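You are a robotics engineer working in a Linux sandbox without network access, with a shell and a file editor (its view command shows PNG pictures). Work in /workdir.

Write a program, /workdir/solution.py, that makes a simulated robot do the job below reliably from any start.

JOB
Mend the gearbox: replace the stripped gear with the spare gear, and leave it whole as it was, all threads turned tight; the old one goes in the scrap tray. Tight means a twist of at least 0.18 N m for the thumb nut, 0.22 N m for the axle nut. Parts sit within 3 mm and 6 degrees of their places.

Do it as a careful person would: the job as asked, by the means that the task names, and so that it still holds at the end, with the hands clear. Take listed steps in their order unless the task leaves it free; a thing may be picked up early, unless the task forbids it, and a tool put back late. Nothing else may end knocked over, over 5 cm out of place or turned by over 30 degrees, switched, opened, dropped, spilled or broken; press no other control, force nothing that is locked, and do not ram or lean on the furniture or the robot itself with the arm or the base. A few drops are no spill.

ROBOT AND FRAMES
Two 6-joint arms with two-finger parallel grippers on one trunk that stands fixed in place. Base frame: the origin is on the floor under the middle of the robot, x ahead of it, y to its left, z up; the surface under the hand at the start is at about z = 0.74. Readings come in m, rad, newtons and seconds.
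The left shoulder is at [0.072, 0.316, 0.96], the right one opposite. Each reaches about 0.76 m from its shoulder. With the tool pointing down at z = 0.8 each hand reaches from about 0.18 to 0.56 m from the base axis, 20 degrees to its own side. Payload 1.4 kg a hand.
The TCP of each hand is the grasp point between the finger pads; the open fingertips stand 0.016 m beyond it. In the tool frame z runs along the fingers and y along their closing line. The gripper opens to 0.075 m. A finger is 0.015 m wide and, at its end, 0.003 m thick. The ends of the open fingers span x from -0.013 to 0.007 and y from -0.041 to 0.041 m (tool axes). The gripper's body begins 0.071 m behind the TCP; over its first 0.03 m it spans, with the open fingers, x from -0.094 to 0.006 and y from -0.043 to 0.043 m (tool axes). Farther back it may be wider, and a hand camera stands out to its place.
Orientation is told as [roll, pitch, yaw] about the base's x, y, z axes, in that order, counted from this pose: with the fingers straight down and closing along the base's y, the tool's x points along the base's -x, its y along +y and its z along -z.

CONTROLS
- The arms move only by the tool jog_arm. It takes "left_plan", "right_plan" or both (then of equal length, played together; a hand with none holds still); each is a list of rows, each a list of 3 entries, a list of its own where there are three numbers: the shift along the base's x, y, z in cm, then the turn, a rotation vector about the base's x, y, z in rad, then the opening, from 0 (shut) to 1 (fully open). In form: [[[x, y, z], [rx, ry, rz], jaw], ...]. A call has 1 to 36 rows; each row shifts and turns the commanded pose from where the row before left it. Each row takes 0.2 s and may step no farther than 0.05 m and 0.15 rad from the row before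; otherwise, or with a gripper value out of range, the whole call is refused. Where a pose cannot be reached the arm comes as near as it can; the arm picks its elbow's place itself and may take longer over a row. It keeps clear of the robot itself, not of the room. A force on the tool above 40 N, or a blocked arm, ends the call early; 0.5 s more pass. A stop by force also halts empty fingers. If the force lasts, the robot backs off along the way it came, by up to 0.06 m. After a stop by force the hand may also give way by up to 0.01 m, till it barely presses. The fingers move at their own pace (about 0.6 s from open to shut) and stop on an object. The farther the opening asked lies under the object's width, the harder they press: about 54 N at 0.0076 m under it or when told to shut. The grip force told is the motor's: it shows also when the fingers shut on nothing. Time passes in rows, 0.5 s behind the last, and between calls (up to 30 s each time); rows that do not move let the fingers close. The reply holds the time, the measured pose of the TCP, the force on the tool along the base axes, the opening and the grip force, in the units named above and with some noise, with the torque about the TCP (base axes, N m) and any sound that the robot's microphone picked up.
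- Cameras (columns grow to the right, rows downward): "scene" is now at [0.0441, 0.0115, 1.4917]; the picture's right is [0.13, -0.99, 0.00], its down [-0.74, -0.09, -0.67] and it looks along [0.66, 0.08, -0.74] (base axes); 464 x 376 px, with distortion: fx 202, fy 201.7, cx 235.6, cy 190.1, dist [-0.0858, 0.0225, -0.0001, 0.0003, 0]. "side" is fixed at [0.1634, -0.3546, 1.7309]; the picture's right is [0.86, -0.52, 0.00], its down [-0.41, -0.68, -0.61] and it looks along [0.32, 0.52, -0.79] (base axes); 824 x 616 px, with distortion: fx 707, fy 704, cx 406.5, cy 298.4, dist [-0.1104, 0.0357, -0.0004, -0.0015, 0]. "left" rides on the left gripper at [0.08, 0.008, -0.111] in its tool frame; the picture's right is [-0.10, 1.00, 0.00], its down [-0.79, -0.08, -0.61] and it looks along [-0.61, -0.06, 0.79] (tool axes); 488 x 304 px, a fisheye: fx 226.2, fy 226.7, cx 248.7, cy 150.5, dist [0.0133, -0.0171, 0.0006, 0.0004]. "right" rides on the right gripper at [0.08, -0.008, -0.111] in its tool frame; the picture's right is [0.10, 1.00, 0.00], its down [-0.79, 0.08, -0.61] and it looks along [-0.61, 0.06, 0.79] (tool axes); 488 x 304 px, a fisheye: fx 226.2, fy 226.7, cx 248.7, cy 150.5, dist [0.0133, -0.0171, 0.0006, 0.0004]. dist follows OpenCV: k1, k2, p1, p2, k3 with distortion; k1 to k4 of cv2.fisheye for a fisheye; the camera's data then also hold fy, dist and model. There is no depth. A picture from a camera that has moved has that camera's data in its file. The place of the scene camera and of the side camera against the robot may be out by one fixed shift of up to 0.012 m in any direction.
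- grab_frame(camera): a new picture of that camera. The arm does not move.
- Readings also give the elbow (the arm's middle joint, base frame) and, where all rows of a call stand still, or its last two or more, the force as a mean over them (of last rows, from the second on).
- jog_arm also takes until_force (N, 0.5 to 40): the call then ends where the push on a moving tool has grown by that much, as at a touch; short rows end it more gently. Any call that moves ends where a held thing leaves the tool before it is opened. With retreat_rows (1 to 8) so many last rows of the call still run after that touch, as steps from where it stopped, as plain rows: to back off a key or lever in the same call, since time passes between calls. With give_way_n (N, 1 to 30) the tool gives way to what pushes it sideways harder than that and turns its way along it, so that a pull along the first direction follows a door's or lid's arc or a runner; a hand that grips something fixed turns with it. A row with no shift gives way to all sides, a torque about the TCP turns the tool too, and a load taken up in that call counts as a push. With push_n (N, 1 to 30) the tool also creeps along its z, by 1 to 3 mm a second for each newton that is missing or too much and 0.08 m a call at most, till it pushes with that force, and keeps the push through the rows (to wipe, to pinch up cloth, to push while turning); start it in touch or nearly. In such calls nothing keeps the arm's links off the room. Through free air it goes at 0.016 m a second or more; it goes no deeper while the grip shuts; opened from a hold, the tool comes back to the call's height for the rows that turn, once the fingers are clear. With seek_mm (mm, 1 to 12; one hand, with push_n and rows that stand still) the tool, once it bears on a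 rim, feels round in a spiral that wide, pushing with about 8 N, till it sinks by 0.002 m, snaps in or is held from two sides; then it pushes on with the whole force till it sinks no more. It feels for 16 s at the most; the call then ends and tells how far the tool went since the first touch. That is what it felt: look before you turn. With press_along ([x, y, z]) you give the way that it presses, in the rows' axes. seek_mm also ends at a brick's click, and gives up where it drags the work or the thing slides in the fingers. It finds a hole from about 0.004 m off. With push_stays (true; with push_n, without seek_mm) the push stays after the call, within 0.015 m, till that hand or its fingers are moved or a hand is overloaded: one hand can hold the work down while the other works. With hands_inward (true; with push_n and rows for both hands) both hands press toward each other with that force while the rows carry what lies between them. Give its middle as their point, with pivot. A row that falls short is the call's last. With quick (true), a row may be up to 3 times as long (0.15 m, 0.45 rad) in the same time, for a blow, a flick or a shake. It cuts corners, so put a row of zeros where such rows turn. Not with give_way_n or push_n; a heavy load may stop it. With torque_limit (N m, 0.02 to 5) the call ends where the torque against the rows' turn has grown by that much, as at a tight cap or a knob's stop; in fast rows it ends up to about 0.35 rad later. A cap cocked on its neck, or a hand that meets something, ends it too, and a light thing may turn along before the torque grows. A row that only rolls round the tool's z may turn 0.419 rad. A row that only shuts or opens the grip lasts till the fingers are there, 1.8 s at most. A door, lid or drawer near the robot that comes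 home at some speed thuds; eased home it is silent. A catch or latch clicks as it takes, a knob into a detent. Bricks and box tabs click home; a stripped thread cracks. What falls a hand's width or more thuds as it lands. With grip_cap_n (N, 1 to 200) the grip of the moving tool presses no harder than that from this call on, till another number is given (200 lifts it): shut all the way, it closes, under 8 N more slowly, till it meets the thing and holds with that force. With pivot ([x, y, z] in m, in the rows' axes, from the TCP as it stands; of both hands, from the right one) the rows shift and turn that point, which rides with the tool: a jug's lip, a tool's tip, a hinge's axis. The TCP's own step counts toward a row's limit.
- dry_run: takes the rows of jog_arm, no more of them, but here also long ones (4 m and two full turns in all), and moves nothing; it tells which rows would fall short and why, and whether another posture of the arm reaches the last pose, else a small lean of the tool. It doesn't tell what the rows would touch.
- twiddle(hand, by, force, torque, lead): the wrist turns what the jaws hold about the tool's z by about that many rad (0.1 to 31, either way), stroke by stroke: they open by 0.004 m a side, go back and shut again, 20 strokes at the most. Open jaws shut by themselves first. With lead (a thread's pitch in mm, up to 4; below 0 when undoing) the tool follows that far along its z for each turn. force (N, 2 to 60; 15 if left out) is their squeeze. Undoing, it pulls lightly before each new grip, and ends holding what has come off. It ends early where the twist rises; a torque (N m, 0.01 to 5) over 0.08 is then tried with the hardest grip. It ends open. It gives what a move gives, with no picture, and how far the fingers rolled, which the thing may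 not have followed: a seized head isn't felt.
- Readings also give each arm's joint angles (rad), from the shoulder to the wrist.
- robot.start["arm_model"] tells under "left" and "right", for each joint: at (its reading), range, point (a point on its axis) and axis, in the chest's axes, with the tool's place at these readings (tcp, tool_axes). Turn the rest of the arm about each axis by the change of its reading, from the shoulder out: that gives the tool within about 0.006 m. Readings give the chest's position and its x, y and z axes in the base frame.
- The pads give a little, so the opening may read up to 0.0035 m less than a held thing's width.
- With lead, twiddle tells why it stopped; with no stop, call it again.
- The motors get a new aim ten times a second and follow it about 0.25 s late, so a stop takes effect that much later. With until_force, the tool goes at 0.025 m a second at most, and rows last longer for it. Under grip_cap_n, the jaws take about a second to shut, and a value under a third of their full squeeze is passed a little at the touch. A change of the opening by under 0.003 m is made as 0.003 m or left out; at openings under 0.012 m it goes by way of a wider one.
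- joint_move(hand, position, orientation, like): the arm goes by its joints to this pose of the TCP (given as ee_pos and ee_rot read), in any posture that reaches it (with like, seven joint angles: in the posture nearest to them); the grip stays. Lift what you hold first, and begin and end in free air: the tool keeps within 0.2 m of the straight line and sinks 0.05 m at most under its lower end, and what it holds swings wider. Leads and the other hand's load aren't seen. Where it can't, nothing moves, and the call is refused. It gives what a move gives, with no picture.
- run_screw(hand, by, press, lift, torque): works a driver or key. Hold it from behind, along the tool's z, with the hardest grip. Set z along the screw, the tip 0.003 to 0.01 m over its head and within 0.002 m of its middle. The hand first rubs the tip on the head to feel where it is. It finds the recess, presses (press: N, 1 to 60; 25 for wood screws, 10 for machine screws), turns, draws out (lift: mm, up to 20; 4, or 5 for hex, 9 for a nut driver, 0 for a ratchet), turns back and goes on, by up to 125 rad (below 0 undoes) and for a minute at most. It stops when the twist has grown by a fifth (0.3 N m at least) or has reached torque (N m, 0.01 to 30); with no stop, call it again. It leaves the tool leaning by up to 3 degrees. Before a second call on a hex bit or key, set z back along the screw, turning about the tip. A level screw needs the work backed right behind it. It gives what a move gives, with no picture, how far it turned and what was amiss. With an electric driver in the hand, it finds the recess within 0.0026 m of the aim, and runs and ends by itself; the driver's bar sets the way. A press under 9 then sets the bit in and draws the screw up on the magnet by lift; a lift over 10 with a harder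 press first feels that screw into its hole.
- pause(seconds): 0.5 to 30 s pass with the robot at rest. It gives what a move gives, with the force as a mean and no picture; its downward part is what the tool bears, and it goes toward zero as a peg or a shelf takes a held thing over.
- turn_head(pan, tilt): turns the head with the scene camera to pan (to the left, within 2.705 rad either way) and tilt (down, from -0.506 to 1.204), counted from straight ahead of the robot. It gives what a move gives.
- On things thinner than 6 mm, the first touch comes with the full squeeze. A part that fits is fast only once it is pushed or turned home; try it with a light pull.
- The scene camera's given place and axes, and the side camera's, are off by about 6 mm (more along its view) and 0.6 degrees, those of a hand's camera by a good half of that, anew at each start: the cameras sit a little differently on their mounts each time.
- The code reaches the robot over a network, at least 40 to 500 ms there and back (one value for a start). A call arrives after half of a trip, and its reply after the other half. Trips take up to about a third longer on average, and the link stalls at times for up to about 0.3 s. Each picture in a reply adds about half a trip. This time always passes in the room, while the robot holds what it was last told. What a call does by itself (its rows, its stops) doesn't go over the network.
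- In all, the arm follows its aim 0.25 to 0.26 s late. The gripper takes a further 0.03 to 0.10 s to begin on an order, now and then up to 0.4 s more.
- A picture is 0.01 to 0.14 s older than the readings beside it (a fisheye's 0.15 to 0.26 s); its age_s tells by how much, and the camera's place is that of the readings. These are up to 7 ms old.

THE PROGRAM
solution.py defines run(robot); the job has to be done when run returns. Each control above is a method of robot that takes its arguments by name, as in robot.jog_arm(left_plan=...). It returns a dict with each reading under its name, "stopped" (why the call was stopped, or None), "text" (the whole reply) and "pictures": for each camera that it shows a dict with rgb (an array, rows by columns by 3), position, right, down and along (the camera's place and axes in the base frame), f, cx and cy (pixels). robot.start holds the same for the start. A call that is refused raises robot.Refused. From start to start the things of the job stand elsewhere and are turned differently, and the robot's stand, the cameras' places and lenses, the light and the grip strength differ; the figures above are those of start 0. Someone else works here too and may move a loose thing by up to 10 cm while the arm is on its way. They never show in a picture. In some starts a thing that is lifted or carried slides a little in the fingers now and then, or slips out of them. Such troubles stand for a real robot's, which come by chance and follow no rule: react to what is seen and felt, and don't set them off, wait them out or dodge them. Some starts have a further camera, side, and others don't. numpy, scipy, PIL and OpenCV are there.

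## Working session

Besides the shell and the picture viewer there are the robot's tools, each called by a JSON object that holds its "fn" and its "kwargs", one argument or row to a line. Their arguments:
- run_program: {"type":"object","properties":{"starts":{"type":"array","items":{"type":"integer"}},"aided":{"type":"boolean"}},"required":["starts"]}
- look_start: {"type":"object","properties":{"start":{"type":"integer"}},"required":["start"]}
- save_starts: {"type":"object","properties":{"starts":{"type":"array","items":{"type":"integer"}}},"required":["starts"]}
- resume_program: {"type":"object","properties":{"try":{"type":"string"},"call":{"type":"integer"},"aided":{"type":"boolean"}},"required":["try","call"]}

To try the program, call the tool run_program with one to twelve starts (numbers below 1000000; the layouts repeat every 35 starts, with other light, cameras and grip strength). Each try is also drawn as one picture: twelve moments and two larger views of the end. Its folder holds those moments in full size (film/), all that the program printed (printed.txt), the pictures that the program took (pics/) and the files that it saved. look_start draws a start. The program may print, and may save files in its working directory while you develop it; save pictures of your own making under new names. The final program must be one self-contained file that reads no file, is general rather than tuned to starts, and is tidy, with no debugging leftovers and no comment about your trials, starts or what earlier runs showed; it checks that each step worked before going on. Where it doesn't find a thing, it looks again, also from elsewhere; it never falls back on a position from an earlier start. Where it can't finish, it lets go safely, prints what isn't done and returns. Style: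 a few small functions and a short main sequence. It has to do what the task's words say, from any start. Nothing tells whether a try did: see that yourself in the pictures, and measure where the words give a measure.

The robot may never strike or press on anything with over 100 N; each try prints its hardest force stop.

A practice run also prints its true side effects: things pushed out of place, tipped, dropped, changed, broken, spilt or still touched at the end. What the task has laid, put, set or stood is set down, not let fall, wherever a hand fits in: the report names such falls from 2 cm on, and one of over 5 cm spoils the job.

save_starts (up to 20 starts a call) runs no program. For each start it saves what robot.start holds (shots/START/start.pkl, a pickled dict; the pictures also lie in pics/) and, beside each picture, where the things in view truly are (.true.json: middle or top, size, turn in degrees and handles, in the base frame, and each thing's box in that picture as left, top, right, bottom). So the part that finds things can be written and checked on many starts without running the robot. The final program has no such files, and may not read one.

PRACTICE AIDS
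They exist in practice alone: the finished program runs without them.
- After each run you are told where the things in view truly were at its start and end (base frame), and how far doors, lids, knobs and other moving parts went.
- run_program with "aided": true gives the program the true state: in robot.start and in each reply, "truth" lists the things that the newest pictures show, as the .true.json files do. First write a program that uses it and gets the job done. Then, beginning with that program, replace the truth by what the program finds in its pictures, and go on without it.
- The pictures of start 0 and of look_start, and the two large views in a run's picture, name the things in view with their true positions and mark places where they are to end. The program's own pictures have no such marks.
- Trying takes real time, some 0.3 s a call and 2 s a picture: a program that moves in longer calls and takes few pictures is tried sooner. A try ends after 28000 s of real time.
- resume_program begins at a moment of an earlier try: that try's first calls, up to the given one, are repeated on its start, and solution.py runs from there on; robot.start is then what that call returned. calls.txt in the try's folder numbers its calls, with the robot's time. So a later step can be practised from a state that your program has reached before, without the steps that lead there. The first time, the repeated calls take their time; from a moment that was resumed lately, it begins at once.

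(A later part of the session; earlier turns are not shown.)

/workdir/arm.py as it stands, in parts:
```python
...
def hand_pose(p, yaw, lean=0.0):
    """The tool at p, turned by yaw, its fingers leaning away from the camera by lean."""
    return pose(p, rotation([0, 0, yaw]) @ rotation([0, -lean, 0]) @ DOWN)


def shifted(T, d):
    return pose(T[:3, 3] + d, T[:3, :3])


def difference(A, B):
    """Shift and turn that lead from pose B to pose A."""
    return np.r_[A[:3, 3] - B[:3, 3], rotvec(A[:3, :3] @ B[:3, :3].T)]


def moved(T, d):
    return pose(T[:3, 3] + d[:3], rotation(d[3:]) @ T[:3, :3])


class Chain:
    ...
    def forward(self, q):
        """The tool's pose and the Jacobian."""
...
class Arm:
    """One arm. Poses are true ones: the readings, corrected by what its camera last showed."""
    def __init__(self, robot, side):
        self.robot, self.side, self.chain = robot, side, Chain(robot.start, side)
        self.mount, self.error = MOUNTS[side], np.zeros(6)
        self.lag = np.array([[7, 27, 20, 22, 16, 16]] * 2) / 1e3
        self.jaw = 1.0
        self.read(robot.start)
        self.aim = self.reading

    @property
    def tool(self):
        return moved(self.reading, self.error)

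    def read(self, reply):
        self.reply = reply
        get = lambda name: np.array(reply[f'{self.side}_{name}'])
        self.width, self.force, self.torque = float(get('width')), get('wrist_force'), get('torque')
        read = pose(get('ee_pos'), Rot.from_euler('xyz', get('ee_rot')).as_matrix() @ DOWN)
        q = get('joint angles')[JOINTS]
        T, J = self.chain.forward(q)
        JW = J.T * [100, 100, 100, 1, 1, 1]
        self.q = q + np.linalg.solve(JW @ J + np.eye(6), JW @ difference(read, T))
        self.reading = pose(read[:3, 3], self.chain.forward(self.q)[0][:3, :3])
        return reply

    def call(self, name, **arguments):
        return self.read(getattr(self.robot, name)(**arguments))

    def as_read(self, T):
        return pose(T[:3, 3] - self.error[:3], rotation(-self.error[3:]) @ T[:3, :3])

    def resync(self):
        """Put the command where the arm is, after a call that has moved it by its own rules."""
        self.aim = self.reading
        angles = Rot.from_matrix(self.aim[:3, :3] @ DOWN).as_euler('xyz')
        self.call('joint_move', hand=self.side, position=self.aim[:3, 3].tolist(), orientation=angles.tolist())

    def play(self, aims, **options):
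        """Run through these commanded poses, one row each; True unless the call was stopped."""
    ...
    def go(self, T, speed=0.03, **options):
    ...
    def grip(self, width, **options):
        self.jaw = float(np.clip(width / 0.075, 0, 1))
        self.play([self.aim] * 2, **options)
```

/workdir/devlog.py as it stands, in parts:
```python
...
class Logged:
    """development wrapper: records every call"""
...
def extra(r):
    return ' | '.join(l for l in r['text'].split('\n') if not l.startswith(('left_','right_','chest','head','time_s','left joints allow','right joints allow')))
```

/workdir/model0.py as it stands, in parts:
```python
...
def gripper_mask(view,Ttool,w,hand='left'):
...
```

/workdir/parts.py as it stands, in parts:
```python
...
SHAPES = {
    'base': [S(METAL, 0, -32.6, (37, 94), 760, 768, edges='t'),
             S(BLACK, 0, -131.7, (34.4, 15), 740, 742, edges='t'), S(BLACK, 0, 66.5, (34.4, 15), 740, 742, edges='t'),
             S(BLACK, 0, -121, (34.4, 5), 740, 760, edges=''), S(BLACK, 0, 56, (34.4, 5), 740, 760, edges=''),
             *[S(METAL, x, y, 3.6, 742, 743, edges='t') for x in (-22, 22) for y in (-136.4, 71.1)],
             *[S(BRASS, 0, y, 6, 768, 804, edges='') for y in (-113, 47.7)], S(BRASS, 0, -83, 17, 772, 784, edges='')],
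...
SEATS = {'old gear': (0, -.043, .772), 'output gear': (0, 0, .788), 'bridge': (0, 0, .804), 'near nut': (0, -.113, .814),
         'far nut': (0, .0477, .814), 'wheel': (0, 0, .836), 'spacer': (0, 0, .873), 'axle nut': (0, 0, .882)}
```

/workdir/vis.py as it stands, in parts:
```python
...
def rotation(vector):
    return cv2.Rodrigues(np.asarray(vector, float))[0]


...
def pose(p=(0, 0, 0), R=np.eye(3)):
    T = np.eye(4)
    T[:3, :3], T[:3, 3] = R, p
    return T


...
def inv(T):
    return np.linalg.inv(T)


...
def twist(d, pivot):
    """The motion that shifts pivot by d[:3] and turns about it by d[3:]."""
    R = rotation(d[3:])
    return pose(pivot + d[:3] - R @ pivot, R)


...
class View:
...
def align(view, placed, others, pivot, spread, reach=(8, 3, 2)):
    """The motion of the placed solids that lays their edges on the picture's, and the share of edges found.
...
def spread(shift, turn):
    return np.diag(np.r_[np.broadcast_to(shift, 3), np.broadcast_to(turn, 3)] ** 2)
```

```bash
cd /workdir; cat runs/006_start0/solution.py; cat model0.py devlog.py dbg.py mont.py fitfinger.py shapefit.py; ls runs; cat solution.py
```

```text
import sys,pickle;sys.path.insert(0,'/workdir')
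from arm import *
from parts import *
from devlog import *
from model0 import gripper_mask
np.set_printoptions(precision=1,suppress=True,linewidth=200)
def run(robot):
    robot=Logged(robot);arm=Arm(robot,'left');views=[]
    Mn,E=pickle.load(open('/workdir/mounts.pkl','rb'));arm.mount=twist(E[(0,'left')],Mn['left'][:3,3])@Mn['left']
    G=pose([.507,.35,0]);W={n:G@pose(p) for n,p in SEATS.items()};W['base']=G
    placed=lambda names:[(s,W[n]@s.T) for n in names for s in SHAPES[n]]
    def look(reach=(8,3,2),tag=''):
        v=View(robot.grab_frame(camera='left')['pictures']['left']);v.T=arm.tool@arm.mount;gripper_mask(v,arm.tool,arm.width)
        D,q,H=align(v,placed(W),[],arm.tool[:3,3],spread(.004,.02),reach);v.T=inv(D)@v.T
        arm.error=difference(v.T@inv(arm.mount),arm.reading);print('look',tag,round(q,2),arm.error*1e3);views.append((tag,v.pic,v.T,arm.tool,arm.width,dict(W)))
    def show(tag):
        print(robot.n,tag,'t',arm.reply['time_s'],'tool',difference(arm.tool,hand_pose([.507,.35,0],1.57))*1e3,'aim',difference(arm.aim,arm.reading)*1e3,'F',arm.force,arm.torque*1e3,'w',arm.width*1e3,arm.reply['left_gripper_force'],arm.reply['stopped'],extra(arm.reply))
    try:
        arm.play([shifted(arm.aim,[0,0,.08])]);arm.resync();show('resync')
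        arm.go(hand_pose([.44,.3,.96],0));look((20,10,5,3));look()
        arm.go(hand_pose([.507,.33,.94],1.57));show('go');look()
        T=hand_pose([.507,.35,.925],1.57)
        arm.go(T);show('go');look();arm.go(T);show('go')
        arm.grip(.055)
        T=hand_pose([.507,.351,.899],1.57)
        arm.go(T,.006);show('down');look()
        for i in range(3): arm.nudge(T[:3,3]-arm.tool[:3,3]);show('nudge')
        look()
        arm.resync();show('resync')
        arm.grip(0,grip_cap_n=20);show('grip');look(tag='grip')
        for i in range(6):
            arm.call('twiddle',hand='left',by=-6.0,force=30,torque=0.6,lead=-1.5);show('twiddle');look(tag='tw')
            if 'off' in extra(arm.reply): break
        print(arm.reply['text'])
    finally:
        pickle.dump((robot.log,views),open('log.pkl','wb'))
from vis import *
P0=dict(px=34.,py0=-132.,py1=66.,pz=768.,pz0=760.,fx=27.,fy0=-150.,fy1=84.,fz=742.,sx=17.,sy0=-142.,sy1=76.,sr=3.5,
  bx=21.,by0=-127.5,by1=61.5,bz0=804.,bz1=814.,ny0=-113.,ny1=48.,nr=13.,nz0=818.,nz1=829.,nb=3.,
  tr=60.,tz0=838.,tz1=856.,rr=49.,ri=45.5,rz=857.,hr=17.,hz=872.,kr=18.,ka=1.5,kz0=885.,kz1=901.,kb=6.,kyaw=0.)
def build(p):
    class P: pass
    P.__dict__.keys(); [setattr(P,k,v) for k,v in p.items()]
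    S=Solid
    m=[S(METAL,0,(P.py0+P.py1)/2,(P.px,(P.py1-P.py0)/2),P.pz0,P.pz,edges='tb'),
       S(BLACK,0,P.fy0+15,(P.fx,15),740,P.fz,edges='t'),S(BLACK,0,P.fy1-15,(P.fx,15),740,P.fz,edges='t'),
       S(BLACK,0,P.py0+5,(P.fx,5),740,P.pz0,edges=''),S(BLACK,0,P.py1-5,(P.fx,5),740,P.pz0,edges='')]
    m+=[S(METAL,a*P.sx,y,P.sr,742,743,edges='t') for a in(-1,1) for y in(P.sy0,P.sy1)]
    m+=[S(RED,0,(P.by0+P.by1)/2,(P.bx,(P.by1-P.by0)/2),P.bz0,P.bz1)]
    m+=[S(BRASS,0,y,P.nr,P.nz0,P.nz1,bore=P.nb,edges='tbsh') for y in(P.ny0,P.ny1)]
    m+=[S(BRASS,0,y,6,768,804,edges='') for y in(P.ny0,P.ny1)]
    m+=[S(BLACK,0,0,32,788,800,edges=''),S(BROWN,0,-43,27,772,784,edges=''),S(BRASS,0,-83,17,772,784,edges='')]
    m+=[S(BLACK,0,0,P.tr,P.tz0,P.tz1,bore=P.rr,edges='tbs'),S(YELLOW,0,0,P.rr,838,P.rz,bore=P.ri,edges='th'),S(ANY,0,0,P.ri,838,855,edges=''),S(YELLOW,0,0,P.hr,836,P.hz,edges='')]
    m+=[S(BLUE,0,0,P.kr,P.kz0,P.kz1,bore=P.kb,edges='tbh',lobes=(5,P.ka),yaw=P.kyaw/20)]
    return m
def gripper_mask(view,Ttool,w,hand='left'):
    free=view.free
    for sg in(-1,1):
        pts=np.array([[7.5,0,14],[7.5,2.5,14],[0,0,14],[7.5,7,-13],[7.5,23,-51],[7.5,24,-66],[-30,0,-28],[-50,0,-50],[-70,0,-70],[-70,24,-70],[7.5,0,-66]])*[1,sg,1]+[0,sg*w*500,0]
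        for part in ([0,1,2,3,6],[3,4,5,6,7,8,9,10]):
            uv=view.project(apply(Ttool,pts[part]/1e3))
            h=cv2.convexHull(np.round(uv).astype(np.int32));cv2.fillPoly(free,[h],0);cv2.polylines(free,[h],True,0,3)
    y=np.linspace(-45-w*300,45+w*300,12)
    uv=view.project(apply(Ttool,np.c_[y*0+8,y,y*0-62]/1e3));poly=np.vstack([uv,[[uv[-1,0],400],[uv[0,0],400]]])
    cv2.fillPoly(free,[np.round(poly).astype(np.int32)],0)
import pickle,time,numpy as np
class Logged:
    """development wrapper: records every call"""
    def __init__(s,robot): s.r=robot;s.start=robot.start;s.Refused=robot.Refused;s.log=[];s.n=0
    def __getattr__(s,name):
        if name.startswith('__'): raise AttributeError(name)
        def f(**k):
            r=getattr(s.r,name)(**k);s.n+=1;s.log.append((s.n,name,k,{a:b for a,b in r.items() if a!='pictures'}));return r
        return f
def extra(r):
    return ' | '.join(l for l in r['text'].split('\n') if not l.startswith(('left_','right_','chest','head','time_s','left joints allow','right joints allow')))
from vis import *
def overlay(view,placed,others,scale=3,reach=2,crop=None,gamma=0.7,rot=True):
    im=(255*np.clip(view.rgb[...,::-1]/230,0,1)**gamma).astype(np.uint8)
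    im=cv2.resize(im,None,fx=scale,fy=scale,interpolation=cv2.INTER_CUBIC)
    fr=cv2.resize(view.free,None,fx=scale,fy=scale,interpolation=cv2.INTER_NEAREST)
    im[cv2.morphologyEx(fr,cv2.MORPH_GRADIENT,np.ones((2,2)))>0]=(255,0,255)
    X,n,sides,weight,_=visible_edges(view,placed,others)
    if len(X):
      uv=view.project(X); o,s=find_edges(view,uv,n,sides,reach); w,t=match(o,s,np.zeros(len(X)),0.6)
      for p,ww in zip(uv,w):
        cv2.circle(im,tuple(np.round(((p+0.5)*scale-0.5)*16).astype(int)),14,(0,255,0) if ww>0.5 else (0,0,255) if ww<.2 else (0,160,255),-1,cv2.LINE_AA,4)
    if crop=='auto':
        c=np.median(uv,0) if len(X) else view.c; crop=(int(np.clip(c[0]-120,0,248)),int(np.clip(c[1]-85,0,134)),240,170)
    if crop: im=im[crop[1]*scale:(crop[1]+crop[3])*scale,crop[0]*scale:(crop[0]+crop[2])*scale]
    return np.ascontiguousarray(im[::-1,::-1]) if rot else im
import cv2,numpy as np,sys
def mont(files,out,cols=2,scale=1.0,rot=True,crop=None,labels=None):
    ims=[]
    for i,f in enumerate(files):
        im=cv2.imread(f) if isinstance(f,str) else f
        if rot and (not isinstance(f,str) or 'left' in f.split('/')[-1] or 'right' in f.split('/')[-1]): im=im[::-1,::-1]
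        if crop: im=im[crop[1]:crop[3],crop[0]:crop[2]]
        im=cv2.resize(im,None,fx=scale,fy=scale,interpolation=cv2.INTER_CUBIC)
        lab=labels[i] if labels else (f.split('/')[-1][:-4] if isinstance(f,str) else str(i))
        cv2.putText(im,lab,(4,14),0,0.5,(0,255,255),1); ims.append(im)
    h=max(i.shape[0] for i in ims);w=max(i.shape[1] for i in ims)
    ims=[cv2.copyMakeBorder(i,0,h-i.shape[0],0,w-i.shape[1],0) for i in ims]
    while len(ims)%cols: ims.append(np.zeros_like(ims[0]))
    cv2.imwrite(out,np.vstack([np.hstack(ims[i:i+cols]) for i in range(0,len(ims),cols)]))
if __name__=='__main__':
    mont(sys.argv[3:],'tmp/a.png',int(sys.argv[1]),float(sys.argv[2]))
from vis import *
from kin import rpy2R
from scipy.optimize import least_squares
import pickle
np.set_printoptions(precision=2,suppress=True,linewidth=200)
data=[]
for s in range(35):
    d=pickle.load(open(f'shots/{s}/start.pkl','rb'))
    for h in('left','right'):
        v=View(d['pictures'][h]);Tt=pose(d[h+'_ee_pos'],rpy2R(d[h+'_ee_rot']));v.T=inv(Tt)@v.T;data.append([(s,h),v,0.075])
for l in [l for l in pickle.load(open('runs/004_start0/log.pkl','rb')) if l['tag']=='pic'][-6:-2]:
    v=View(l['pic']);data.append([(0,'left'),v,l['r']['left_width']])
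Mn={}
for h in ('left','right'):
    Ts=np.array([d[1].T for d in data[:70] if d[0][1]==h]);Mn[h]=pose(Ts[:,:3,3].mean(0),Rot.from_matrix(Ts[:,:3,:3]).mean().as_matrix());print(h,Mn[h][:3,3]*1000,rotvec(Mn[h][:3,:3])*1000)
keys=sorted({d[0] for d in data})
P0=dict(xf=7.,ztip=16.,ytip=2.6,yk=6.4,zk=-13.,yo=22.6,zo=-53.,xb0=1.,xb1=-49.,zb=-63.)
names=list(P0)
def model(p,w):
    p=dict(zip(names,p));X=[];A=[];S=[]
    for sg in(-1,1):
        V=lambda x,y,z:np.array([x,sg*(y+w*500),z])/1e3
        segs=[(V(p['xf'],p['ytip'],p['ztip']),V(p['xf'],p['yk'],p['zk']),14,1),(V(p['xf'],p['yk'],p['zk']),V(p['xf'],p['yo'],p['zo']),20,1),(V(p['xf'],p['yo'],p['zo']),V(p['xf'],p['yo'],p['zb']),4,1),
              (V(p['xb0']+(p['xb1']-p['xb0'])*.15,0,16-61*.15),V(p['xb0']+(p['xb1']-p['xb0'])*.75,0,16-61*.75),20,-1),(V(p['xf'],p['ytip']*.8,p['ztip']),V(p['xf'],p['ytip']*.2,p['ztip']),4,sg*0+1)]
        for i,(a,b,n,side) in enumerate(segs):
            t=np.linspace(.1,.9,n)[:,None];X.append(a+t*(b-a));A.append(np.tile(unit(b-a),(n,1))*(side*sg*(-1 if i==4 else 1)))
    return np.vstack(X),np.vstack(A)
p=np.array(list(P0.values()));E={k:np.zeros(6) for k in keys}
piv=np.array([.08,0,-.111])
prior=np.array([.002]*3+[.005]*3)
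for it,reach in enumerate((8,5,3,2,2,2)):
    n=len(p);N=n+6*len(keys);H=np.zeros((N,N));g=np.zeros(N);res=[]
    for key,v,w in data:
        v.T=twist(E[key],Mn[key[1]][:3,3])@Mn[key[1]]
        X,A=model(p,w);uv=v.project(X);t=v.project(X+1e-4*A)-uv;nr=unit(t[:,::-1]*[-1,1])
        sides=np.array([[ANY]*len(X),[ANY]*len(X)])
        o,s=find_edges(v,uv,nr,sides,reach)
        a=sample(v.rgb,(uv+(reach+1)*nr)[:,None])[:,0,1];b=sample(v.rgb,(uv-(reach+1)*nr)[:,None])[:,0,1]
        ww,tg=match(o,s**2,np.zeros(len(X)),reach/2);ww=ww*(np.maximum(a,b)>80)*(np.minimum(a,b)<75)
        Jc=-jacobian(v,X,nr,v.T[:3,3]);Jp=np.stack([((v.project(model(p+0.01*e,w)[0])-uv)*nr).sum(1)/0.01 for e in np.eye(n)],1)
        J=np.zeros((len(X),N));J[:,:n]=Jp;i=n+6*keys.index(key);J[:,i:i+6]=Jc
        H+=(J.T*ww)@J/0.5**2;g+=(J.T*ww)@tg/0.5**2;res.append(np.sqrt((ww*tg**2).sum()/ww.sum()))
    for j,k in enumerate(keys):
        i=n+6*j;H[i:i+6,i:i+6]+=np.diag(prior**-2);g[i:i+6]-=E[k]/prior**2
    H[:n,:n]+=np.eye(n)*0.1
    st=np.linalg.solve(H,g);p+=st[:n]
    for j,k in enumerate(keys):E[k]+=st[n+6*j:n+6*j+6]
    print(it,np.mean(res),dict(zip(names,np.round(p,2).tolist())))
Es=np.array(list(E.values()));print(Es.mean(0)*1e3,Es.std(0)*1e3);print(E[(0,'left')]*1e3);print(Es[:10]*1e3)
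pickle.dump((Mn,E),open('mounts.pkl','wb'))
from mont import mont
ims=[]
for key,v,w in (data[0],data[1],data[-2],data[9]):
    im=cv2.resize(np.clip(v.rgb[...,::-1]*1.4,0,255).astype(np.uint8),None,fx=3,fy=3,interpolation=cv2.INTER_CUBIC)
    for q in v.project(model(p,w)[0]): cv2.circle(im,tuple(np.round(((q+0.5)*3-0.5)*16).astype(int)),16,(0,0,255),-1,cv2.LINE_AA,4)
    ims.append(im[300:780,280:1230])
mont(ims,'tmp/a.png',2,1,rot=False)
import vis
from vis import *
def shapefit(items,P,fixed=(),reaches=(6,5,4,3,3,2,2),sig=3.0,verbose=True,camspread=None):
    """items: list of (view, fn) with fn(params)->(placed, others). Updates view.T and returns params."""
    P=dict(P);P0=dict(P);names=[k for k in P if k not in fixed];n=len(names)
    for reach in reaches:
        blocks=[]
        for v,fn in items:
            placed,others=fn(P);eye=v.T[:3,3]
            rec=[];vis.COUNTS=lambda k:(rec.append(k),k)[1]
            X,nr,sides,weight,idx=visible_edges(v,placed,others)
            if len(X)<8: vis.COUNTS=None;continue
            uv=v.project(X);o,s=find_edges(v,uv,nr,sides,reach)
            Jp=np.zeros((len(X),n))
            for j,k in enumerate(names):
                Q=dict(P);Q[k]+=0.01;it=iter(rec);vis.COUNTS=lambda k:next(it)
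                X2=edge_points(fn(Q)[0],eye)[0][idx];Jp[:,j]=((v.project(X2)-uv)*nr).sum(1)/0.01
            vis.COUNTS=None
            piv=X.mean(0);blocks.append((v,piv,Jp,jacobian(v,X,nr,piv),o,s,weight))
        dp=np.zeros(n);dc=[np.zeros(6) for b in blocks];pr=np.linalg.inv(spread(.01,.05) if camspread is None else camspread)
        dev=np.array([P[k]-P0[k] for k in names])
        for sigma in np.repeat(np.geomspace(reach/2,0.6,5),3):
            H=np.eye(n)/sig**2;g=-dev/sig**2;keep=[];rs=[]
            for (v,piv,Jp,Jc,o,s,weight),c in zip(blocks,dc):
                pred=Jp@dp+Jc@c;w,t=match(o,s,pred,sigma);rs.append(((w*weight).sum()/weight.sum(),np.sqrt((w*(t-pred)**2).sum()/w.sum())));w=w*weight/(sigma**2+1)
                Hc=np.linalg.inv((Jc.T*w)@Jc+pr);B=(Jc.T*w)@Jp;gc=(Jc.T*w)@t
                H+=(Jp.T*w)@Jp-B.T@Hc@B;g+=(Jp.T*w)@t-B.T@Hc@gc;keep.append((Hc,B,gc))
            dp=np.linalg.solve(H,g);dc=[Hc@(gc-B@dp) for Hc,B,gc in keep]
        for k,x in zip(names,dp):P[k]+=x
        for b,c in zip(blocks,dc): b[0].T=inv(twist(c,b[1]))@b[0].T
        if verbose: print(reach,np.mean(rs,0).round(3))
    sd=np.sqrt(np.diag(np.linalg.inv(H)))
    if verbose: print(', '.join(f'{k}={P[k]:.2f}({e:.2f})' for k,e in zip(names,sd)))
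    return P
003_start0
004_start0
005_start0
005_start7
006_start0
007_start3
008_start25
008_start3
import sys,pickle;sys.path.insert(0,'/workdir')
from arm import *
def run(robot):
    arm=Arm(robot,'left');log=[];rng=np.random.default_rng(1)
    arm.play([shifted(arm.aim,[0,0,.08])]);arm.resync()
    arm.go(hand_pose([.40,.25,.96],0));arm.go(hand_pose([.40,.12,.96],1.57));arm.go(hand_pose([.49,.10,.88],1.57))
    home=arm.q.copy();b=np.array([7,27,20,22,16,14])/1e3
    F=lambda q:arm.chain.forward(q)[0]
    for rep in range(30):
      for mode,js,size in (('j2',[1],(.002,.02)),('j3',[2],(.002,.025)),('wrist',[3,4],(.001,.012)),('all',range(6),(.01,.05))):
        qa=arm.q.copy();arm.resync()
        q0=arm.q.copy();sg=np.where(rng.random(6)<0.5+np.clip((home-q0)/0.06,-.5,.5),1,-1)*np.isin(range(6),js)
        d=sg*rng.uniform(*size,6)
        qs=[q0+sg*b+d*s for s in (0,.4,.7,.9,1,1,1,1)]
        arm.play([F(q) for q in qs])
        log.append((mode,q0,d,arm.q.copy(),qs[-1],qa,arm.force,arm.torque))
    pickle.dump(log,open('log.pkl','wb'))
```

View /workdir/start0/pics/000_side.png

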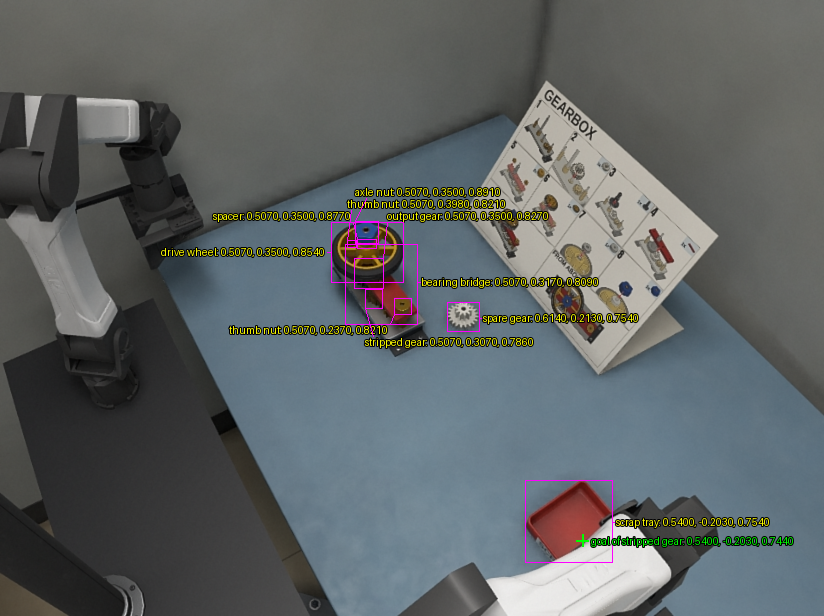

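```bash
cd /workdir; cat t3.py; cat runs/004_start0/solution.py | head -60; cat runs/006_start0/printed.txt | cut -c1-260 | tail -40
```

```text
from vis import *
from kin import rpy2R
import pickle
np.set_printoptions(precision=2,suppress=True,linewidth=200)
log=[l for l in pickle.load(open('runs/004_start0/log.pkl','rb')) if l['tag']=='pic']
Ms=[]
for l in log:
    v=View(l['pic']);Tt=pose(l['r']['left_ee_pos'],rpy2R(l['r']['left_ee_rot']));Ms.append(inv(Tt)@v.T)
print(np.std(Ms,0)*1000);M=np.mean(Ms,0);np.set_printoptions(precision=5);print(M)
for s in range(1,4):
    d=pickle.load(open(f'shots/{s}/start.pkl','rb'))
    for h in('left','right'):
        v=View(d['pictures'][h]);Tt=pose(d[h+'_ee_pos'],rpy2R(d[h+'_ee_rot']));Q=inv(Tt)@v.T;print(h,Q[:3,3],rotvec(Q[:3,:3]),v.f,v.c,v.k,table_colour(d['pictures'][h]['rgb'].astype(np.float32)))
v.T=M;v.T[:3,:3]=Rot.from_matrix(M[:3,:3]).as_matrix()
v2=View(log[0]['pic']);v2.T=v.T;v=v2
def tri(obs,sg):
    A=[];b=[]
    for w,uv in obs:
        d=v.rays(np.array(uv,float));P=np.eye(3)-np.outer(d,d);A.append(P);b.append(P@(v.T[:3,3]-[0,sg*w/2,0]))
    return np.linalg.lstsq(np.vstack(A),np.hstack(b),rcond=None)[0]*1000
np.set_printoptions(precision=1)
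print('tipL',tri([(.075,(190.5,126)),(.03,(223.7,123.3)),(0,(247.3,120.7))],-1))
print('tipR',tri([(.075,(309.5,116)),(.03,(275.3,118.7)),(0,(250.7,120.3))],1))
print('kneeL',tri([(.075,(173,150)),(.03,(209.3,149)),(0,(238.3,147))],-1))
print('kneeR',tri([(.075,(331,140)),(.03,(291,143)),(0,(261,145))],1))
print('outL',tri([(.075,(113.5,221)),(.03,(154.3,224)),(0,(189.7,225))],-1))
print('out2L',tri([(.075,(118,209)),(.03,(159,211)),(0,(192,212))],-1))
print('inL',tri([(.075,(148,223.5)),(.03,(199,224.5)),(0,(239.7,227))],-1))
print('inR',tri([(.075,(357.5,216)),(.03,(298,222)),(0,(258,226))],1))
print('outR',tri([(.075,(383,184)),(.03,(338,190)),(0,(302,195))],1))
for uv,sg in (((196.5,140),-1),((198.5,253),-1),((307,130),1),((317,222),1)):
    d=v.rays(np.array(uv,float));t=(sg*0.0375-v.T[1,3])/d[1];print('inner',(v.T[:3,3]+t*d)*1000)
import numpy as np, time, pickle, sys
sys.path.insert(0,'/workdir')
from kin import *
def run(robot):
    s=robot.start; k=Kin(s,'left'); log=[]
    st={}
    def rec(tag,r):
        st['r']=r
        log.append(dict(tag=tag,r={a:b for a,b in r.items()},cmd=(st['p'].copy(),st['R'].copy())))
    def jm(p,R):
        st['p']=np.array(p,float);st['R']=R
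        r=robot.joint_move(hand='left',position=list(p),orientation=list(R2rpy(R)))
        rec('jm',r); print(r['text'].split('right_')[0])
    def go(p,R,jaw=1.0,tag='go',still=0):
        d=np.array(p)-st['p']; w=vr(R@st['R'].T)
        n=int(max(np.linalg.norm(d)/0.03,np.linalg.norm(w)/0.12))+1
        rows=[[list(d*100/n),list(w/n),jaw]]*n+[[[0,0,0],[0,0,0],jaw]]*still
        st['p']=np.array(p,float);st['R']=R
        rec(tag,robot.jog_arm(left_plan=rows))
        if st['r']['stopped'] or 'out of reach' in st['r']['text']: print('PROBLEM',p,st['r']['text'])
    def grab():
        r=robot.grab_frame(camera='left'); log.append(dict(tag='pic',pic=r['pictures']['left'],r=st['r'],cmd=(st['p'].copy(),st['R'].copy())))
    robot.jog_arm(left_plan=[[[0,0,3],[0,0,0],1]]*3)
    jm([0.40,0.25,0.96],rpy2R([0,0,0]))
    print(robot.dry_run(left_plan=[[[0,0,1],[0,0,0],1]])['text'])
    go([0.45,0.25,0.94],rpy2R([0,0,0]))
    rec('pause',robot.pause(seconds=2))
    q,_=k.ik(st['p'],st['R'])
    for j in range(6):
        step=[0.004,0.004,0.004,0.012,0.012,0.012][j]
        for sg in [1]*7+[-1]*14+[1]*7:
            q[j]+=sg*step
            go(*k.fk(q),tag=f'j{j}')
    for yaw,x,y,z,pit in [(0,.46,.30,.94,0),(0,.47,.36,.94,0),(0,.5,.3,.96,-.3),(0,.5,.22,.94,-.3),(0,.47,.2,.9,0),(0,.42,.2,.94,0),(0,.38,.3,.94,-.5),(0,.38,.3,.85,-.6),(0,.38,.38,.94,-.3),(0,.42,.3,.96,0),
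           (1.57,.45,.3,.95,0),(1.57,.5,.3,.94,0),(1.57,.5,.35,.94,0),(1.57,.5,.23,.93,0),(1.57,.5,.2,.87,0),(1.57,.5,.25,.94,0),(.8,.48,.3,.94,0),(0,.44,.3,.95,0),(-.8,.48,.3,.94,0),(-1.57,.5,.35,.94,0),(-1.57,.5,.40,.94,0),(-1.57,.5,.3,.94,0),(-1.57,.45,.33,.97,0),(0,.42,.3,.96,0)]:
        go([x,y,z],rpy2R([0,pit,yaw]),still=2); grab()
    for jaw in (0.8,0.6,0.4,0.2,0.0,1.0):
        go([.30,.25,.88],rpy2R([0,0,0]),jaw,still=4); grab()
    pickle.dump(log,open('log.pkl','wb'))
18 resync t 27.8 tool [  0.3   2.  892.8   6.   -1.   -0.6] aim [-0.3  0.2  0.   2.   1.2  0.8] F [-0.2 -0.3  0. ] [10. 10. 20.] w 55.0 0.0 None 
19 grip t 30.1 tool [ -0.5   1.9 892.7   5.7   2.4  -0.6] aim [ 0.5  0.3  0.1  2.4 -2.2  0.8] F [-0.8  0.  -0.8] [-10. 210.  10.] w 38.199999999999996 15.9 None 
look grip 0.86 [ -1.6   0.4   0.6  24.2 -12.5 -18.1]
21 twiddle t 61.5 tool [  -1.4   -0.2  885.2   28.5   17.5 -126.8] aim [  1.7   2.9   7.6 -16.6 -16.9 128. ] F [-3.5 -2.1 -0.9] [10.  0. 30.] w 58.0 0.1 the twist at the wrist rose to the torque asked for fingers rolled: -0.262 | strokes: 2 | stopped: the twis
look tw 0.8 [ -0.5  -0.9   0.5  24.4 -13.2 -22.5]
23 twiddle t 132.2 tool [  3.1  -3.9 879.4  28.9  -8.3 450.7] aim [  -1.7    5.3   13.3  -24.4   -3.  -454.4] F [1.6 1.3 1.5] [  0.  20. -30.] w 37.3 54.2 the arm has no room for the strokes fingers rolled: -0.262 | strokes: 3 | stopped: the arm has no room fo
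look tw 0.84 [ -2.3  -0.5   1.2  20.1 -19.4 -24.1]
25 twiddle t 212.2 tool [  0.9  -4.8 875.4  58.7 -24.  447.2] aim [  -1.3    6.6   18.   -60.     6.8 -452. ] F [ 0.3  0.5 -0.3] [ 50. -10. -10.] w 75.0 0.0 the twist at the wrist rose to the torque asked for fingers rolled: -0.052 | strokes: 3 | stopped: the 
look tw 0.78 [ -1.4  -1.2   1.4  26.3 -15.  -24.4]
27 twiddle t 247.1 tool [  0.9  -1.5 871.7  85.1  25.7 154.8] aim [  -0.4    2.6   21.9  -74.3  -34.5 -158.9] F [3.2 0.5 2.1] [ -30.   70. -100.] w 38.0 25.7 the arm has no room for the strokes fingers rolled: -0.175 | strokes: 3 | stopped: the arm has no room
look tw 0.84 [ -2.   -1.3   0.3  16.9 -11.8 -24.3]
29 twiddle t 281.6 tool [  0.3  -0.4 870.   98.2  -7.5  77.9] aim [ -0.4   1.4  22.5 -96.4   3.3 -82.5] F [2.8 0.  1.3] [-10.  70. -80.] w 37.699999999999996 25.7 the arm has no room for the strokes fingers rolled: -0.052 | strokes: 3 | stopped: the arm has no
look tw 0.84 [ -2.4  -2.3   0.6  18.4  -9.7 -13.7]
31 twiddle t 299.2 tool [ -0.9  -2.3 866.7 108.  -40.3 200.9] aim [   0.4    2.3   26.1 -106.5   36.7 -195.4] F [-3.7 -0.4 -2.6] [  50. -120.  -60.] w 39.1 30.8 the grip shut on nothing fingers rolled: 0.0 | strokes: 0 | stopped: the grip shut on nothing
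look tw 0.83 [ -2.   -1.6   1.3  24.6 -15.2 -21.7]
time_s: 299.2
left_ee_pos: [0.5085, 0.35, 0.8661]
left_ee_rot: [-0.039, -0.087, 1.787]
left_wrist_force: [-3.7, -0.4, -2.6]
left_mean force: [-3.02, -0.91, -2.6]
left_torque: [0.05, -0.12, -0.06]
left_width: 0.0391
left_gripper_force: 30.8
left_joint angles: [-0.176, 0.714, 0.0, 1.295, 1.098, 1.66, 1.607]
left_elbow: [0.2501, 0.3339, 1.1588]
right_ee_pos: [0.3987, -0.3048, 0.8827]
right_ee_rot: [-0.007, -0.014, 0.009]
right_wrist_force: [-1.0, -0.6, -0.1]
right_mean force: [-0.14, 0.07, 0.06]
right_torque: [0.05, -0.01, -0.02]
right_width: 0.075
right_gripper_force: 0.1
right_joint angles: [-0.009, 0.463, 0.0, 1.641, 1.023, 1.578, -0.017]
right_elbow: [0.1982, -0.3009, 1.1962]
chest position: [0.0002, -0.0, 0.96]
chest axes: [[1.0, 0.0, 0.0], [0.0, 1.0, 0.0], [0.0, 0.0, 1.0]]
head pan, tilt: [0.127, 0.836]
fingers rolled: 0.0
strokes: 0
stopped: the grip shut on nothing
```

```bash
cd /workdir; cat > t8.py <<'EOF'
from arm import *
from parts import *
from model0 import gripper_mask
import pickle
np.set_printoptions(precision=1,suppress=True,linewidth=200)
start=pickle.load(open('shots/0/start.pkl','rb'))
class R: pass
R.start=start
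arm=Arm(R,'left')
Mn,E=pickle.load(open('/workdir/mounts.pkl','rb'));arm.mount=twist(E[(0,'left')],Mn['left'][:3,3])@Mn['left']
G=pose([.507,.35,0]);W={n:G@pose(p) for n,p in SEATS.items()};W['base']=G
placed=lambda names:[(s,W[n]@s.T) for n in names for s in SHAPES[n]]
log=[l for l in pickle.load(open('runs/004_start0/log.pkl','rb')) if l['tag']=='pic'][:24]
rows=[]
for l in log:
    arm.read(l['r'])
    v=View(l['pic']);v.T=arm.tool@arm.mount;gripper_mask(v,arm.tool,arm.width)
    D,q,H=align(v,placed([n for n in W if n!='new gear']),[],arm.tool[:3,3],spread(.004,.02),(20,10,5,3,2));v.T=inv(D)@v.T
    e=difference(v.T@inv(arm.mount),arm.reading);arm.error=e
    J=arm.chain.forward(arm.q)[1];dq=np.linalg.solve(J,e)
    print(round(q,2),(arm.q*57.3),e*1e3,dq*1e3);rows.append((arm.q.copy(),e,J,H,arm.reading))
pickle.dump(rows,open('tmp/rows.pkl','wb'))
EOF
python3 t8.py
```

```text
0.85 [-0.3 39.5 59.1 80.  89.5  0.8] [  0.8   1.    1.2  21.  -29.4 -14.9] [  6.9 -32.2  44.2 -41.4  20.7  -8.5]
0.82 [-7.7 43.7 52.1 82.7 89.6 -6.8] [  0.5  -0.1   1.3  25.4 -25.7 -16.9] [  9.9 -37.6  55.6 -46.9  21.6  -7.5]
0.84 [-0.2 33.  67.  64.7 89.5 -1.3] [ -0.7   0.2   2.   23.9 -18.4 -12.6] [  8.9 -24.2  31.5 -25.7  22.   -9.9]
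0.83 [10.7 33.  69.1 61.5 92.3  9.1] [ -1.2  -0.6   2.7  21.1 -23.8 -16. ] [ 11.6 -26.5  33.1 -26.5  22.8 -11.3]
0.79 [12.2 45.4 58.6 74.6 90.8 11.7] [  0.6   1.3   1.3  20.4 -32.1 -19.4] [  8.3 -32.7  47.2 -41.7  26.4 -11.8]
0.77 [13.8 33.9 70.9 74.5 90.8 13.4] [  0.9   1.5   0.5  20.6 -34.7 -20.4] [  9.1 -28.3  37.6 -38.3  28.1 -11.7]
0.72 [  0.3  -4.3 119.6  37.8  91.    1. ] [ -1.9   0.4   3.   26.1 -25.2  -8.2] [ 13.4 -30.9  23.7 -18.   25.8  -7.2]
0.52 [  0.2  -1.4 140.2   7.4  90.8   0.8] [ -0.6  -0.5   3.4  28.8 -24.9  -0.6] [ 19.8 -26.2  20.8 -19.4  34.7  -0.2]
0.68 [-13.9   5.5 107.2  49.2  86.7 -12.7] [ -1.7   0.3   2.7  30.  -22.   -7.7] [ 10.6 -32.9  29.5 -24.8  23.6  -4.7]
0.81 [ 0.2 28.5 72.3 77.9 89.1 -0.7] [  0.5   0.2   1.2  21.4 -31.2 -20. ] [ 10.5 -30.3  35.7 -36.4  21.3 -10. ]
0.79 [-6.  28.5 77.3 76.4 89.4 82.7] [ -1.6  -1.3   1.3  21.9  -9.8 -22. ] [ 12.3 -15.8  14.2 -10.3  21.1  -9. ]
0.81 [-5.7 38.9 60.5 79.2 89.4 83.4] [ -1.2   0.4   1.8  19.5 -16.7 -19.3] [  5.6 -23.6  28.9 -23.8  17.4 -14.1]
0.85 [-12.   40.8  56.8  80.8  89.7  79. ] [ -1.2   0.9   1.2  26.4 -14.5 -14.8] [  6.1 -26.8  36.6 -29.3  22.5  -9.4]
0.8 [ 3.5 40.4 62.  79.1 89.5 92.5] [ -1.5  -1.2   1.4  21.3 -16.2 -19.5] [ 11.3 -20.7  24.9 -19.1  22.4  -7.6]
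0.82 [ 7.2 40.3 72.1 66.9 89.5 96.6] [ -1.2  -0.1   1.8  20.9 -18.5 -17.6] [  8.9 -20.1  23.1 -18.7  23.   -9. ]
0.8 [ 1.1 40.5 62.2 78.4 89.6 91.9] [ -0.5  -1.4   1.3  20.2 -17.2 -18.3] [ 10.9 -18.5  22.  -20.2  20.6  -7. ]
0.77 [-3.8 41.7 55.4 81.4 89.6 42.9] [ -0.5  -0.6   1.2  24.  -20.7 -21.1] [ 11.1 -28.   37.8 -32.   22.3 -10.6]
0.82 [-0.4 36.8 64.8 80.8 89.6  1. ] [ -0.1   1.2   0.3  21.2 -23.2 -17.1] [  7.2 -27.1  37.8 -33.9  21.5  -9. ]
0.82 [  3.9  42.1  54.9  81.7  89.6 -40.7] [  1.2   0.3   2.   16.9 -29.5 -13.4] [  7.  -32.7  46.8 -42.3  18.7  -6.9]
0.77 [ -0.3  41.5  59.6  81.4  89.7 -89.6] [  0.5  -3.    2.   17.3 -20.8 -19.4] [ 13.6 -27.7  41.  -34.1  17.4  -5.1]
0.76 [ -7.2  41.6  59.4  81.4  89.8 -96.2] [  0.   -0.6   2.   16.2 -17.8 -14.7] [  6.6 -28.3  41.9 -33.2  14.1  -7.6]
0.84 [  6.   41.4  59.6  81.3  89.6 -85. ] [  0.4  -2.    2.2  14.6 -22.4 -20.5] [ 11.3 -27.2  39.2 -32.7  17.2  -8.5]
0.84 [  2.5  28.3  72.7  80.7  89.7 -86.9] [  0.9  -2.3   2.2  13.4 -20.3 -17.8] [ 12.  -19.7  22.3 -22.3  14.4  -5.3]
0.82 [ 0.4 29.7 70.3 80.4 89.7 -0.9] [ -0.3  -0.8   1.3  20.1 -26.8 -23.3] [ 13.1 -29.4  34.8 -32.   20.3 -10.2]
```

```bash
cd /workdir; python3 - <<'EOF'
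import re
s=open('arm.py').read()
s=s.replace("self.lag = np.array([[7, 27, 20, 22, 16, 16]] * 2) / 1e3","self.lag = np.array([[9.5, 28, 11, 19, 16, 12], [9.5, 36, 17, 19, 16.5, 13]]) / 1e3")
s=s.replace("""    @property
    def tool(self):
        return moved(self.reading, self.error)
""","""    @property
    def tool(self):
        return moved(self.reading, self.error_at(self.reading))

    def heading(self, T):
        x, y, _ = T[:3, 3] - self.chain.points[0]
        return np.kron(np.eye(2), rotation([0, 0, np.arctan2(y, x)]))

    def error_at(self, T):
        return self.heading(T) @ self.error

    def correct(self, tool):
        self.error = self.heading(tool).T @ difference(tool, self.reading)
""")
s=s.replace("""        return pose(T[:3, 3] - self.error[:3], rotation(-self.error[3:]) @ T[:3, :3])""","""        return moved(T, -self.error_at(T))""")
open('arm.py','w').write(s)
EOF
cat > dev.py <<'EOF'
"""development helpers: logging, checkpoints"""
import sys,pickle,os
from arm import *
from parts import *
from devlog import *
from model0 import gripper_mask
np.set_printoptions(precision=1,suppress=True,linewidth=220)
class Dev:
    def __init__(s,robot,state=None,start=0):
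        s.robot=Logged(robot);s.views=[]
        if state:
            st=pickle.load(open(state,'rb'));s.arm=st['arm'];s.arm.robot=s.robot;s.W=st['W'];s.on=st['on'];s.G=st['G'];s.robot.n=st['n'];s.x=st.get('x',{})
            s.arm.read(robot.start) if 'left_ee_pos' in robot.start else None
        else:
            s.arm=Arm(s.robot,'left');s.x={}
            Mn,E=pickle.load(open('/workdir/mounts.pkl','rb'));s.arm.mount=twist(E[(start,'left')],Mn['left'][:3,3])@Mn['left']
            s.G=pose([.507,.35,0]);s.W={n:s.G@pose(p) for n,p in SEATS.items()};s.W['base']=s.G;s.on=list(s.W)
    def save(s,tag):
        r=s.arm.robot;s.arm.robot=None;rep=s.arm.reply;s.arm.reply={a:b for a,b in rep.items() if a!='pictures'}
        pickle.dump(dict(arm=s.arm,W=s.W,on=s.on,G=s.G,n=s.robot.n,x=s.x),open(f'state_{s.robot.n}.pkl','wb'));s.arm.robot=r;print('checkpoint',tag,s.robot.n)
    def placed(s,names): return [(x,s.W[n]@x.T) for n in names for x in SHAPES[n]]
    def look(s,reach=(8,3,2),tag='',others=(),quiet=False,names=None):
        arm=s.arm
        r=s.robot.grab_frame(camera='left');v=View(r['pictures']['left']);v.T=arm.tool@arm.mount;gripper_mask(v,arm.tool,arm.width)
        D,q,H=align(v,s.placed(names or s.on),list(others),arm.tool[:3,3],spread(.003,.015),reach);v.T=inv(D)@v.T
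        arm.correct(v.T@inv(arm.mount))
        if not quiet: print(s.robot.n,'look',tag,round(q,2),arm.error*1e3)
        s.views.append(dict(n=s.robot.n,tag=tag,pic=v.pic,T=v.T,tool=arm.tool,width=arm.width,W=dict(s.W),on=list(s.on),truth=r.get('truth'),q=q));s.truth=r.get('truth');return v
    def tr(s,name):
        return [((np.array(t['centre'])-s.G[:3,3])*1e3,t.get('yaw'),t.get('tilt')) for t in (s.truth or []) if t['name']==name]
    def show(s,tag,ref=None):
        arm=s.arm;T=arm.tool;yaw=np.arctan2(-T[1,0],-T[0,0]);ref=s.G[:3,3] if ref is None else ref
        d=difference(T,hand_pose(ref,yaw))
        print(s.robot.n,tag,'p',d[:3]*1e3,'tilt',d[3:5]*1e3,'yaw %.1f'%np.degrees(yaw),'aim',difference(arm.aim,arm.reading)*1e3,'F',arm.force,arm.torque*1e3,'w %.1f'%(arm.width*1e3),arm.reply['left_gripper_force'],arm.reply['stopped'] or '',extra(arm.reply)[:100])
    def dump(s): pickle.dump((s.robot.log,s.views),open('log.pkl','wb'))
EOF
cat > solution.py <<'EOF'
import sys;sys.path.insert(0,'/workdir')
from dev import *
def run(robot):
    d=Dev(robot);arm=d.arm
    try:
        arm.play([shifted(arm.aim,[0,0,.08])]);arm.resync()
        arm.go(hand_pose([.44,.3,.96],0));d.look((20,10,5,3));d.look()
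        y0,y1=np.radians(35),np.radians(115)
        at=lambda yaw,z:hand_pose([.507,.35,z],yaw)@pose([-.002,0,0])
        arm.go(at(y0,.915));d.look();arm.jaw=.058/.075
        d.save('above')
        z=.900
        for i in range(6):
            arm.resync()
            arm.go(at(y0,z),.01);d.show('at');d.look()
            print(d.tr('axle nut'))
            if np.linalg.norm(arm.tool[:3,3]-at(y0,z)[:3,3])>.002: arm.go(at(y0,z));d.show('again')
            arm.grip(0,grip_cap_n=40);d.show('grip')
            T=arm.tool
            for k in range(2):
                arm.go(twist(np.r_[0,0,0,0,0,(y1-y0)*(k+1)/2],d.G[:3,3])@T);d.show('turn')
            d.look();print(d.tr('axle nut'))
            a=arm.aim;z0=arm.tool[2,3]
            arm.play([shifted(arm.reading,[0,0,.022])]*4);d.show('pull')
            if arm.tool[2,3]>z0+.003: break
            arm.play([arm.reading]*2)
            arm.grip(.058)
        d.save('end')
    finally:
        d.dump()
EOF
```

```text
(no output)
```

{"fn": "run_program", "kwargs": {
  "starts": [0],
  "aided": true
}}

```text
start 0: the program ran to its end; ended at 132 s after 72 calls; force stops 0; side effects: none; picture: runs/009_start0/film.png
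truly, at the start (base frame, m): spare gear middle [0.614, 0.213, 0.754], turned -5.0 degrees; output gear middle [0.507, 0.35, 0.827], turned -90.0 degrees; drive wheel middle [0.507, 0.35, 0.854], turned -90.0 degrees; bearing bridge middle [0.507, 0.317, 0.809], turned -90.0 degrees; spacer middle [0.507, 0.35, 0.877], turned -90.0 degrees; thumb nut middle [0.507, 0.398, 0.821], turned -90.0 degrees; thumb nut middle [0.507, 0.237, 0.821], turned -90.0 degrees; axle nut middle [0.507, 0.35, 0.891], turned -90.0 degrees; stripped gear middle [0.507, 0.307, 0.786], turned -90.0 degrees; scrap tray top [0.54, -0.203, 0.744], turned -88.0 degrees; scrap tray middle [0.54, -0.203, 0.754], turned -88.0 degrees
truly, at the end (base frame, m): spare gear middle [0.614, 0.213, 0.754], turned -5.0 degrees; output gear middle [0.507, 0.35, 0.827], turned -90.0 degrees; drive wheel middle [0.507, 0.35, 0.854], turned -90.0 degrees; bearing bridge middle [0.507, 0.317, 0.809], turned -90.0 degrees; spacer middle [0.507, 0.35, 0.877], turned -90.0 degrees; thumb nut middle [0.507, 0.398, 0.821], turned -90.0 degrees; thumb nut middle [0.507, 0.237, 0.821], turned -90.0 degrees; axle nut middle [0.507, 0.35, 0.893], turned 25.0 degrees; stripped gear middle [0.507, 0.307, 0.786], turned -90.0 degrees; scrap tray top [0.54, -0.203, 0.744], turned -88.0 degrees; scrap tray middle [0.54, -0.203, 0.754], turned -88.0 degrees; leaflet middle [0.844, 0.204, 0.873], turned -92.0 degrees
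-9.4 -32.7  22.3] F [ 1.   1.3 -0.1] [ 150. -380. -100.] w 37.7 32.4  
47 look  0.79 [ -1.9   1.9   0.3  20.2 -14.5 -20.6]
[(array([  0.,   0., 892.]), -135.0, 0)]
48 pull p [ -3.5   4.7 899.1] tilt [17.  20.8] yaw 113.8 aim [  1.6  -0.9  21.8  -3.3 -22.8  -1.8] F [ -4.8  -2.  -10.2] [ -20. -240.  -30.] w 37.7 32.4  
52 at p [  1.2  -1.  898.8] tilt [-1.9 -7.6] yaw 35.0 aim [ -2.1  -4.8  -6.2 -18.9  29.  -22.4] F [-4.5 -0.2 -1.4] [ 10. -30.  40.] w 57.7 0.0  
53 look  0.76 [  0.5   2.1   0.6  26.1 -21.8 -14.9]
[(array([  0.,   0., 892.]), -135.0, 0)]
54 again p [  0.6   2.6 898.7] tilt [-0.6 -4.4] yaw 35.5 aim [ -4.1  -0.3  15.6 -14.4 -10.  -12.3] F [5.  0.7 0.4] [ 60. -20.  20.] w 57.7 0.0  
55 grip p [ -0.5   2.4 898.1] tilt [-2.9  0. ] yaw 35.6 aim [ -3.   -0.1  16.2 -12.1 -14.4 -12.7] F [ 5.4 -0.1 -0.1] [ 80. 120.  10.] w 37.3 31.7  
56 turn p [  1.6   2.7 897.9] tilt [  1.7 -20.8] yaw 75.1 aim [  0.4   3.8  12.7   4.7 -23.7  28.7] F [ 4.5 -0.1  0. ] [  70. -220.  -50.] w 37.3 32.7  
57 turn p [  2.2   0.1 897.1] tilt [  5.6 -24.2] yaw 115.5 aim [  0.4  -6.1  14.5 -13.7 -24.9   2.4] F [6.1 2.3 0.1] [-30. 210. -50.] w 37.3 32.2  
58 look  0.8 [ -1.9   2.    0.2  22.3 -15.6 -19.2]
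[(array([  0.,   0., 892.]), -54.0, 0)]
59 pull p [ -1.6   1.  897. ] tilt [ 7.5 -3.1] yaw 115.4 aim [  1.4  -1.3  21.7  -6.  -15.4  -1.4] F [ -4.1  -1.8 -10.9] [   0. -220.  -20.] w 37.3 31.9  
63 at p [  1.6  -2.  899.5] tilt [-2.1 -7.2] yaw 35.2 aim [ -2.6  -3.8  -7.  -18.7  27.2 -26. ] F [-5.6 -0.2 -0.6] [ 30. -50.  20.] w 58.2 0.0  
64 look  0.75 [  0.5   2.1   0.3  26.2 -22.3 -14.9]
[(array([  0.,   0., 892.]), -53.0, 0)]
65 again p [  1.6   2.4 900.9] tilt [ 3.8 -8.9] yaw 35.5 aim [ -5.6   2.7  12.9  -2.5  -3.6 -11.9] F [ 2.6 -0.1  1.3] [ 10. -50.  50.] w 58.2 0.1  
66 grip p [ -0.5   3.1 901.2] tilt [ 4.7 -1.4] yaw 35.5 aim [ -3.5   2.   12.6  -3.3 -11.1 -11.5] F [ 5.6  0.2 -0.1] [100. 110.  30.] w 36.3 32.1  
67 turn p [  1.3   3.  901.2] tilt [ 12.5 -13.4] yaw 75.1 aim [  0.2   4.   12.5   0.8 -27.6  27.2] F [ 6.9  0.  -0.2] [  80.  150. -100.] w 36.3 31.6  
68 turn p [  2.1   0.4 900.7] tilt [ 13.1 -11.1] yaw 114.5 aim [ -0.2  -6.3  13.9 -18.5 -30.5  20. ] F [ 3.3  1.5 -1.2] [ 130. -350.  -60.] w 36.3 32.0  
69 look  0.8 [ -1.9   1.9  -0.   23.5 -15.9 -20.9]
[(array([  0.,   0., 893.]), 25.0, 0)]
70 pull p [ -1.4   0.1 900.6] tilt [11.3 11.6] yaw 114.1 aim [  1.1  -0.2  21.8  -1.2 -16.6  -0.1] F [ -5.7  -1.5 -11.2] [-100. -500.  -20.] w 36.3 31.2  
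checkpoint end 72
```

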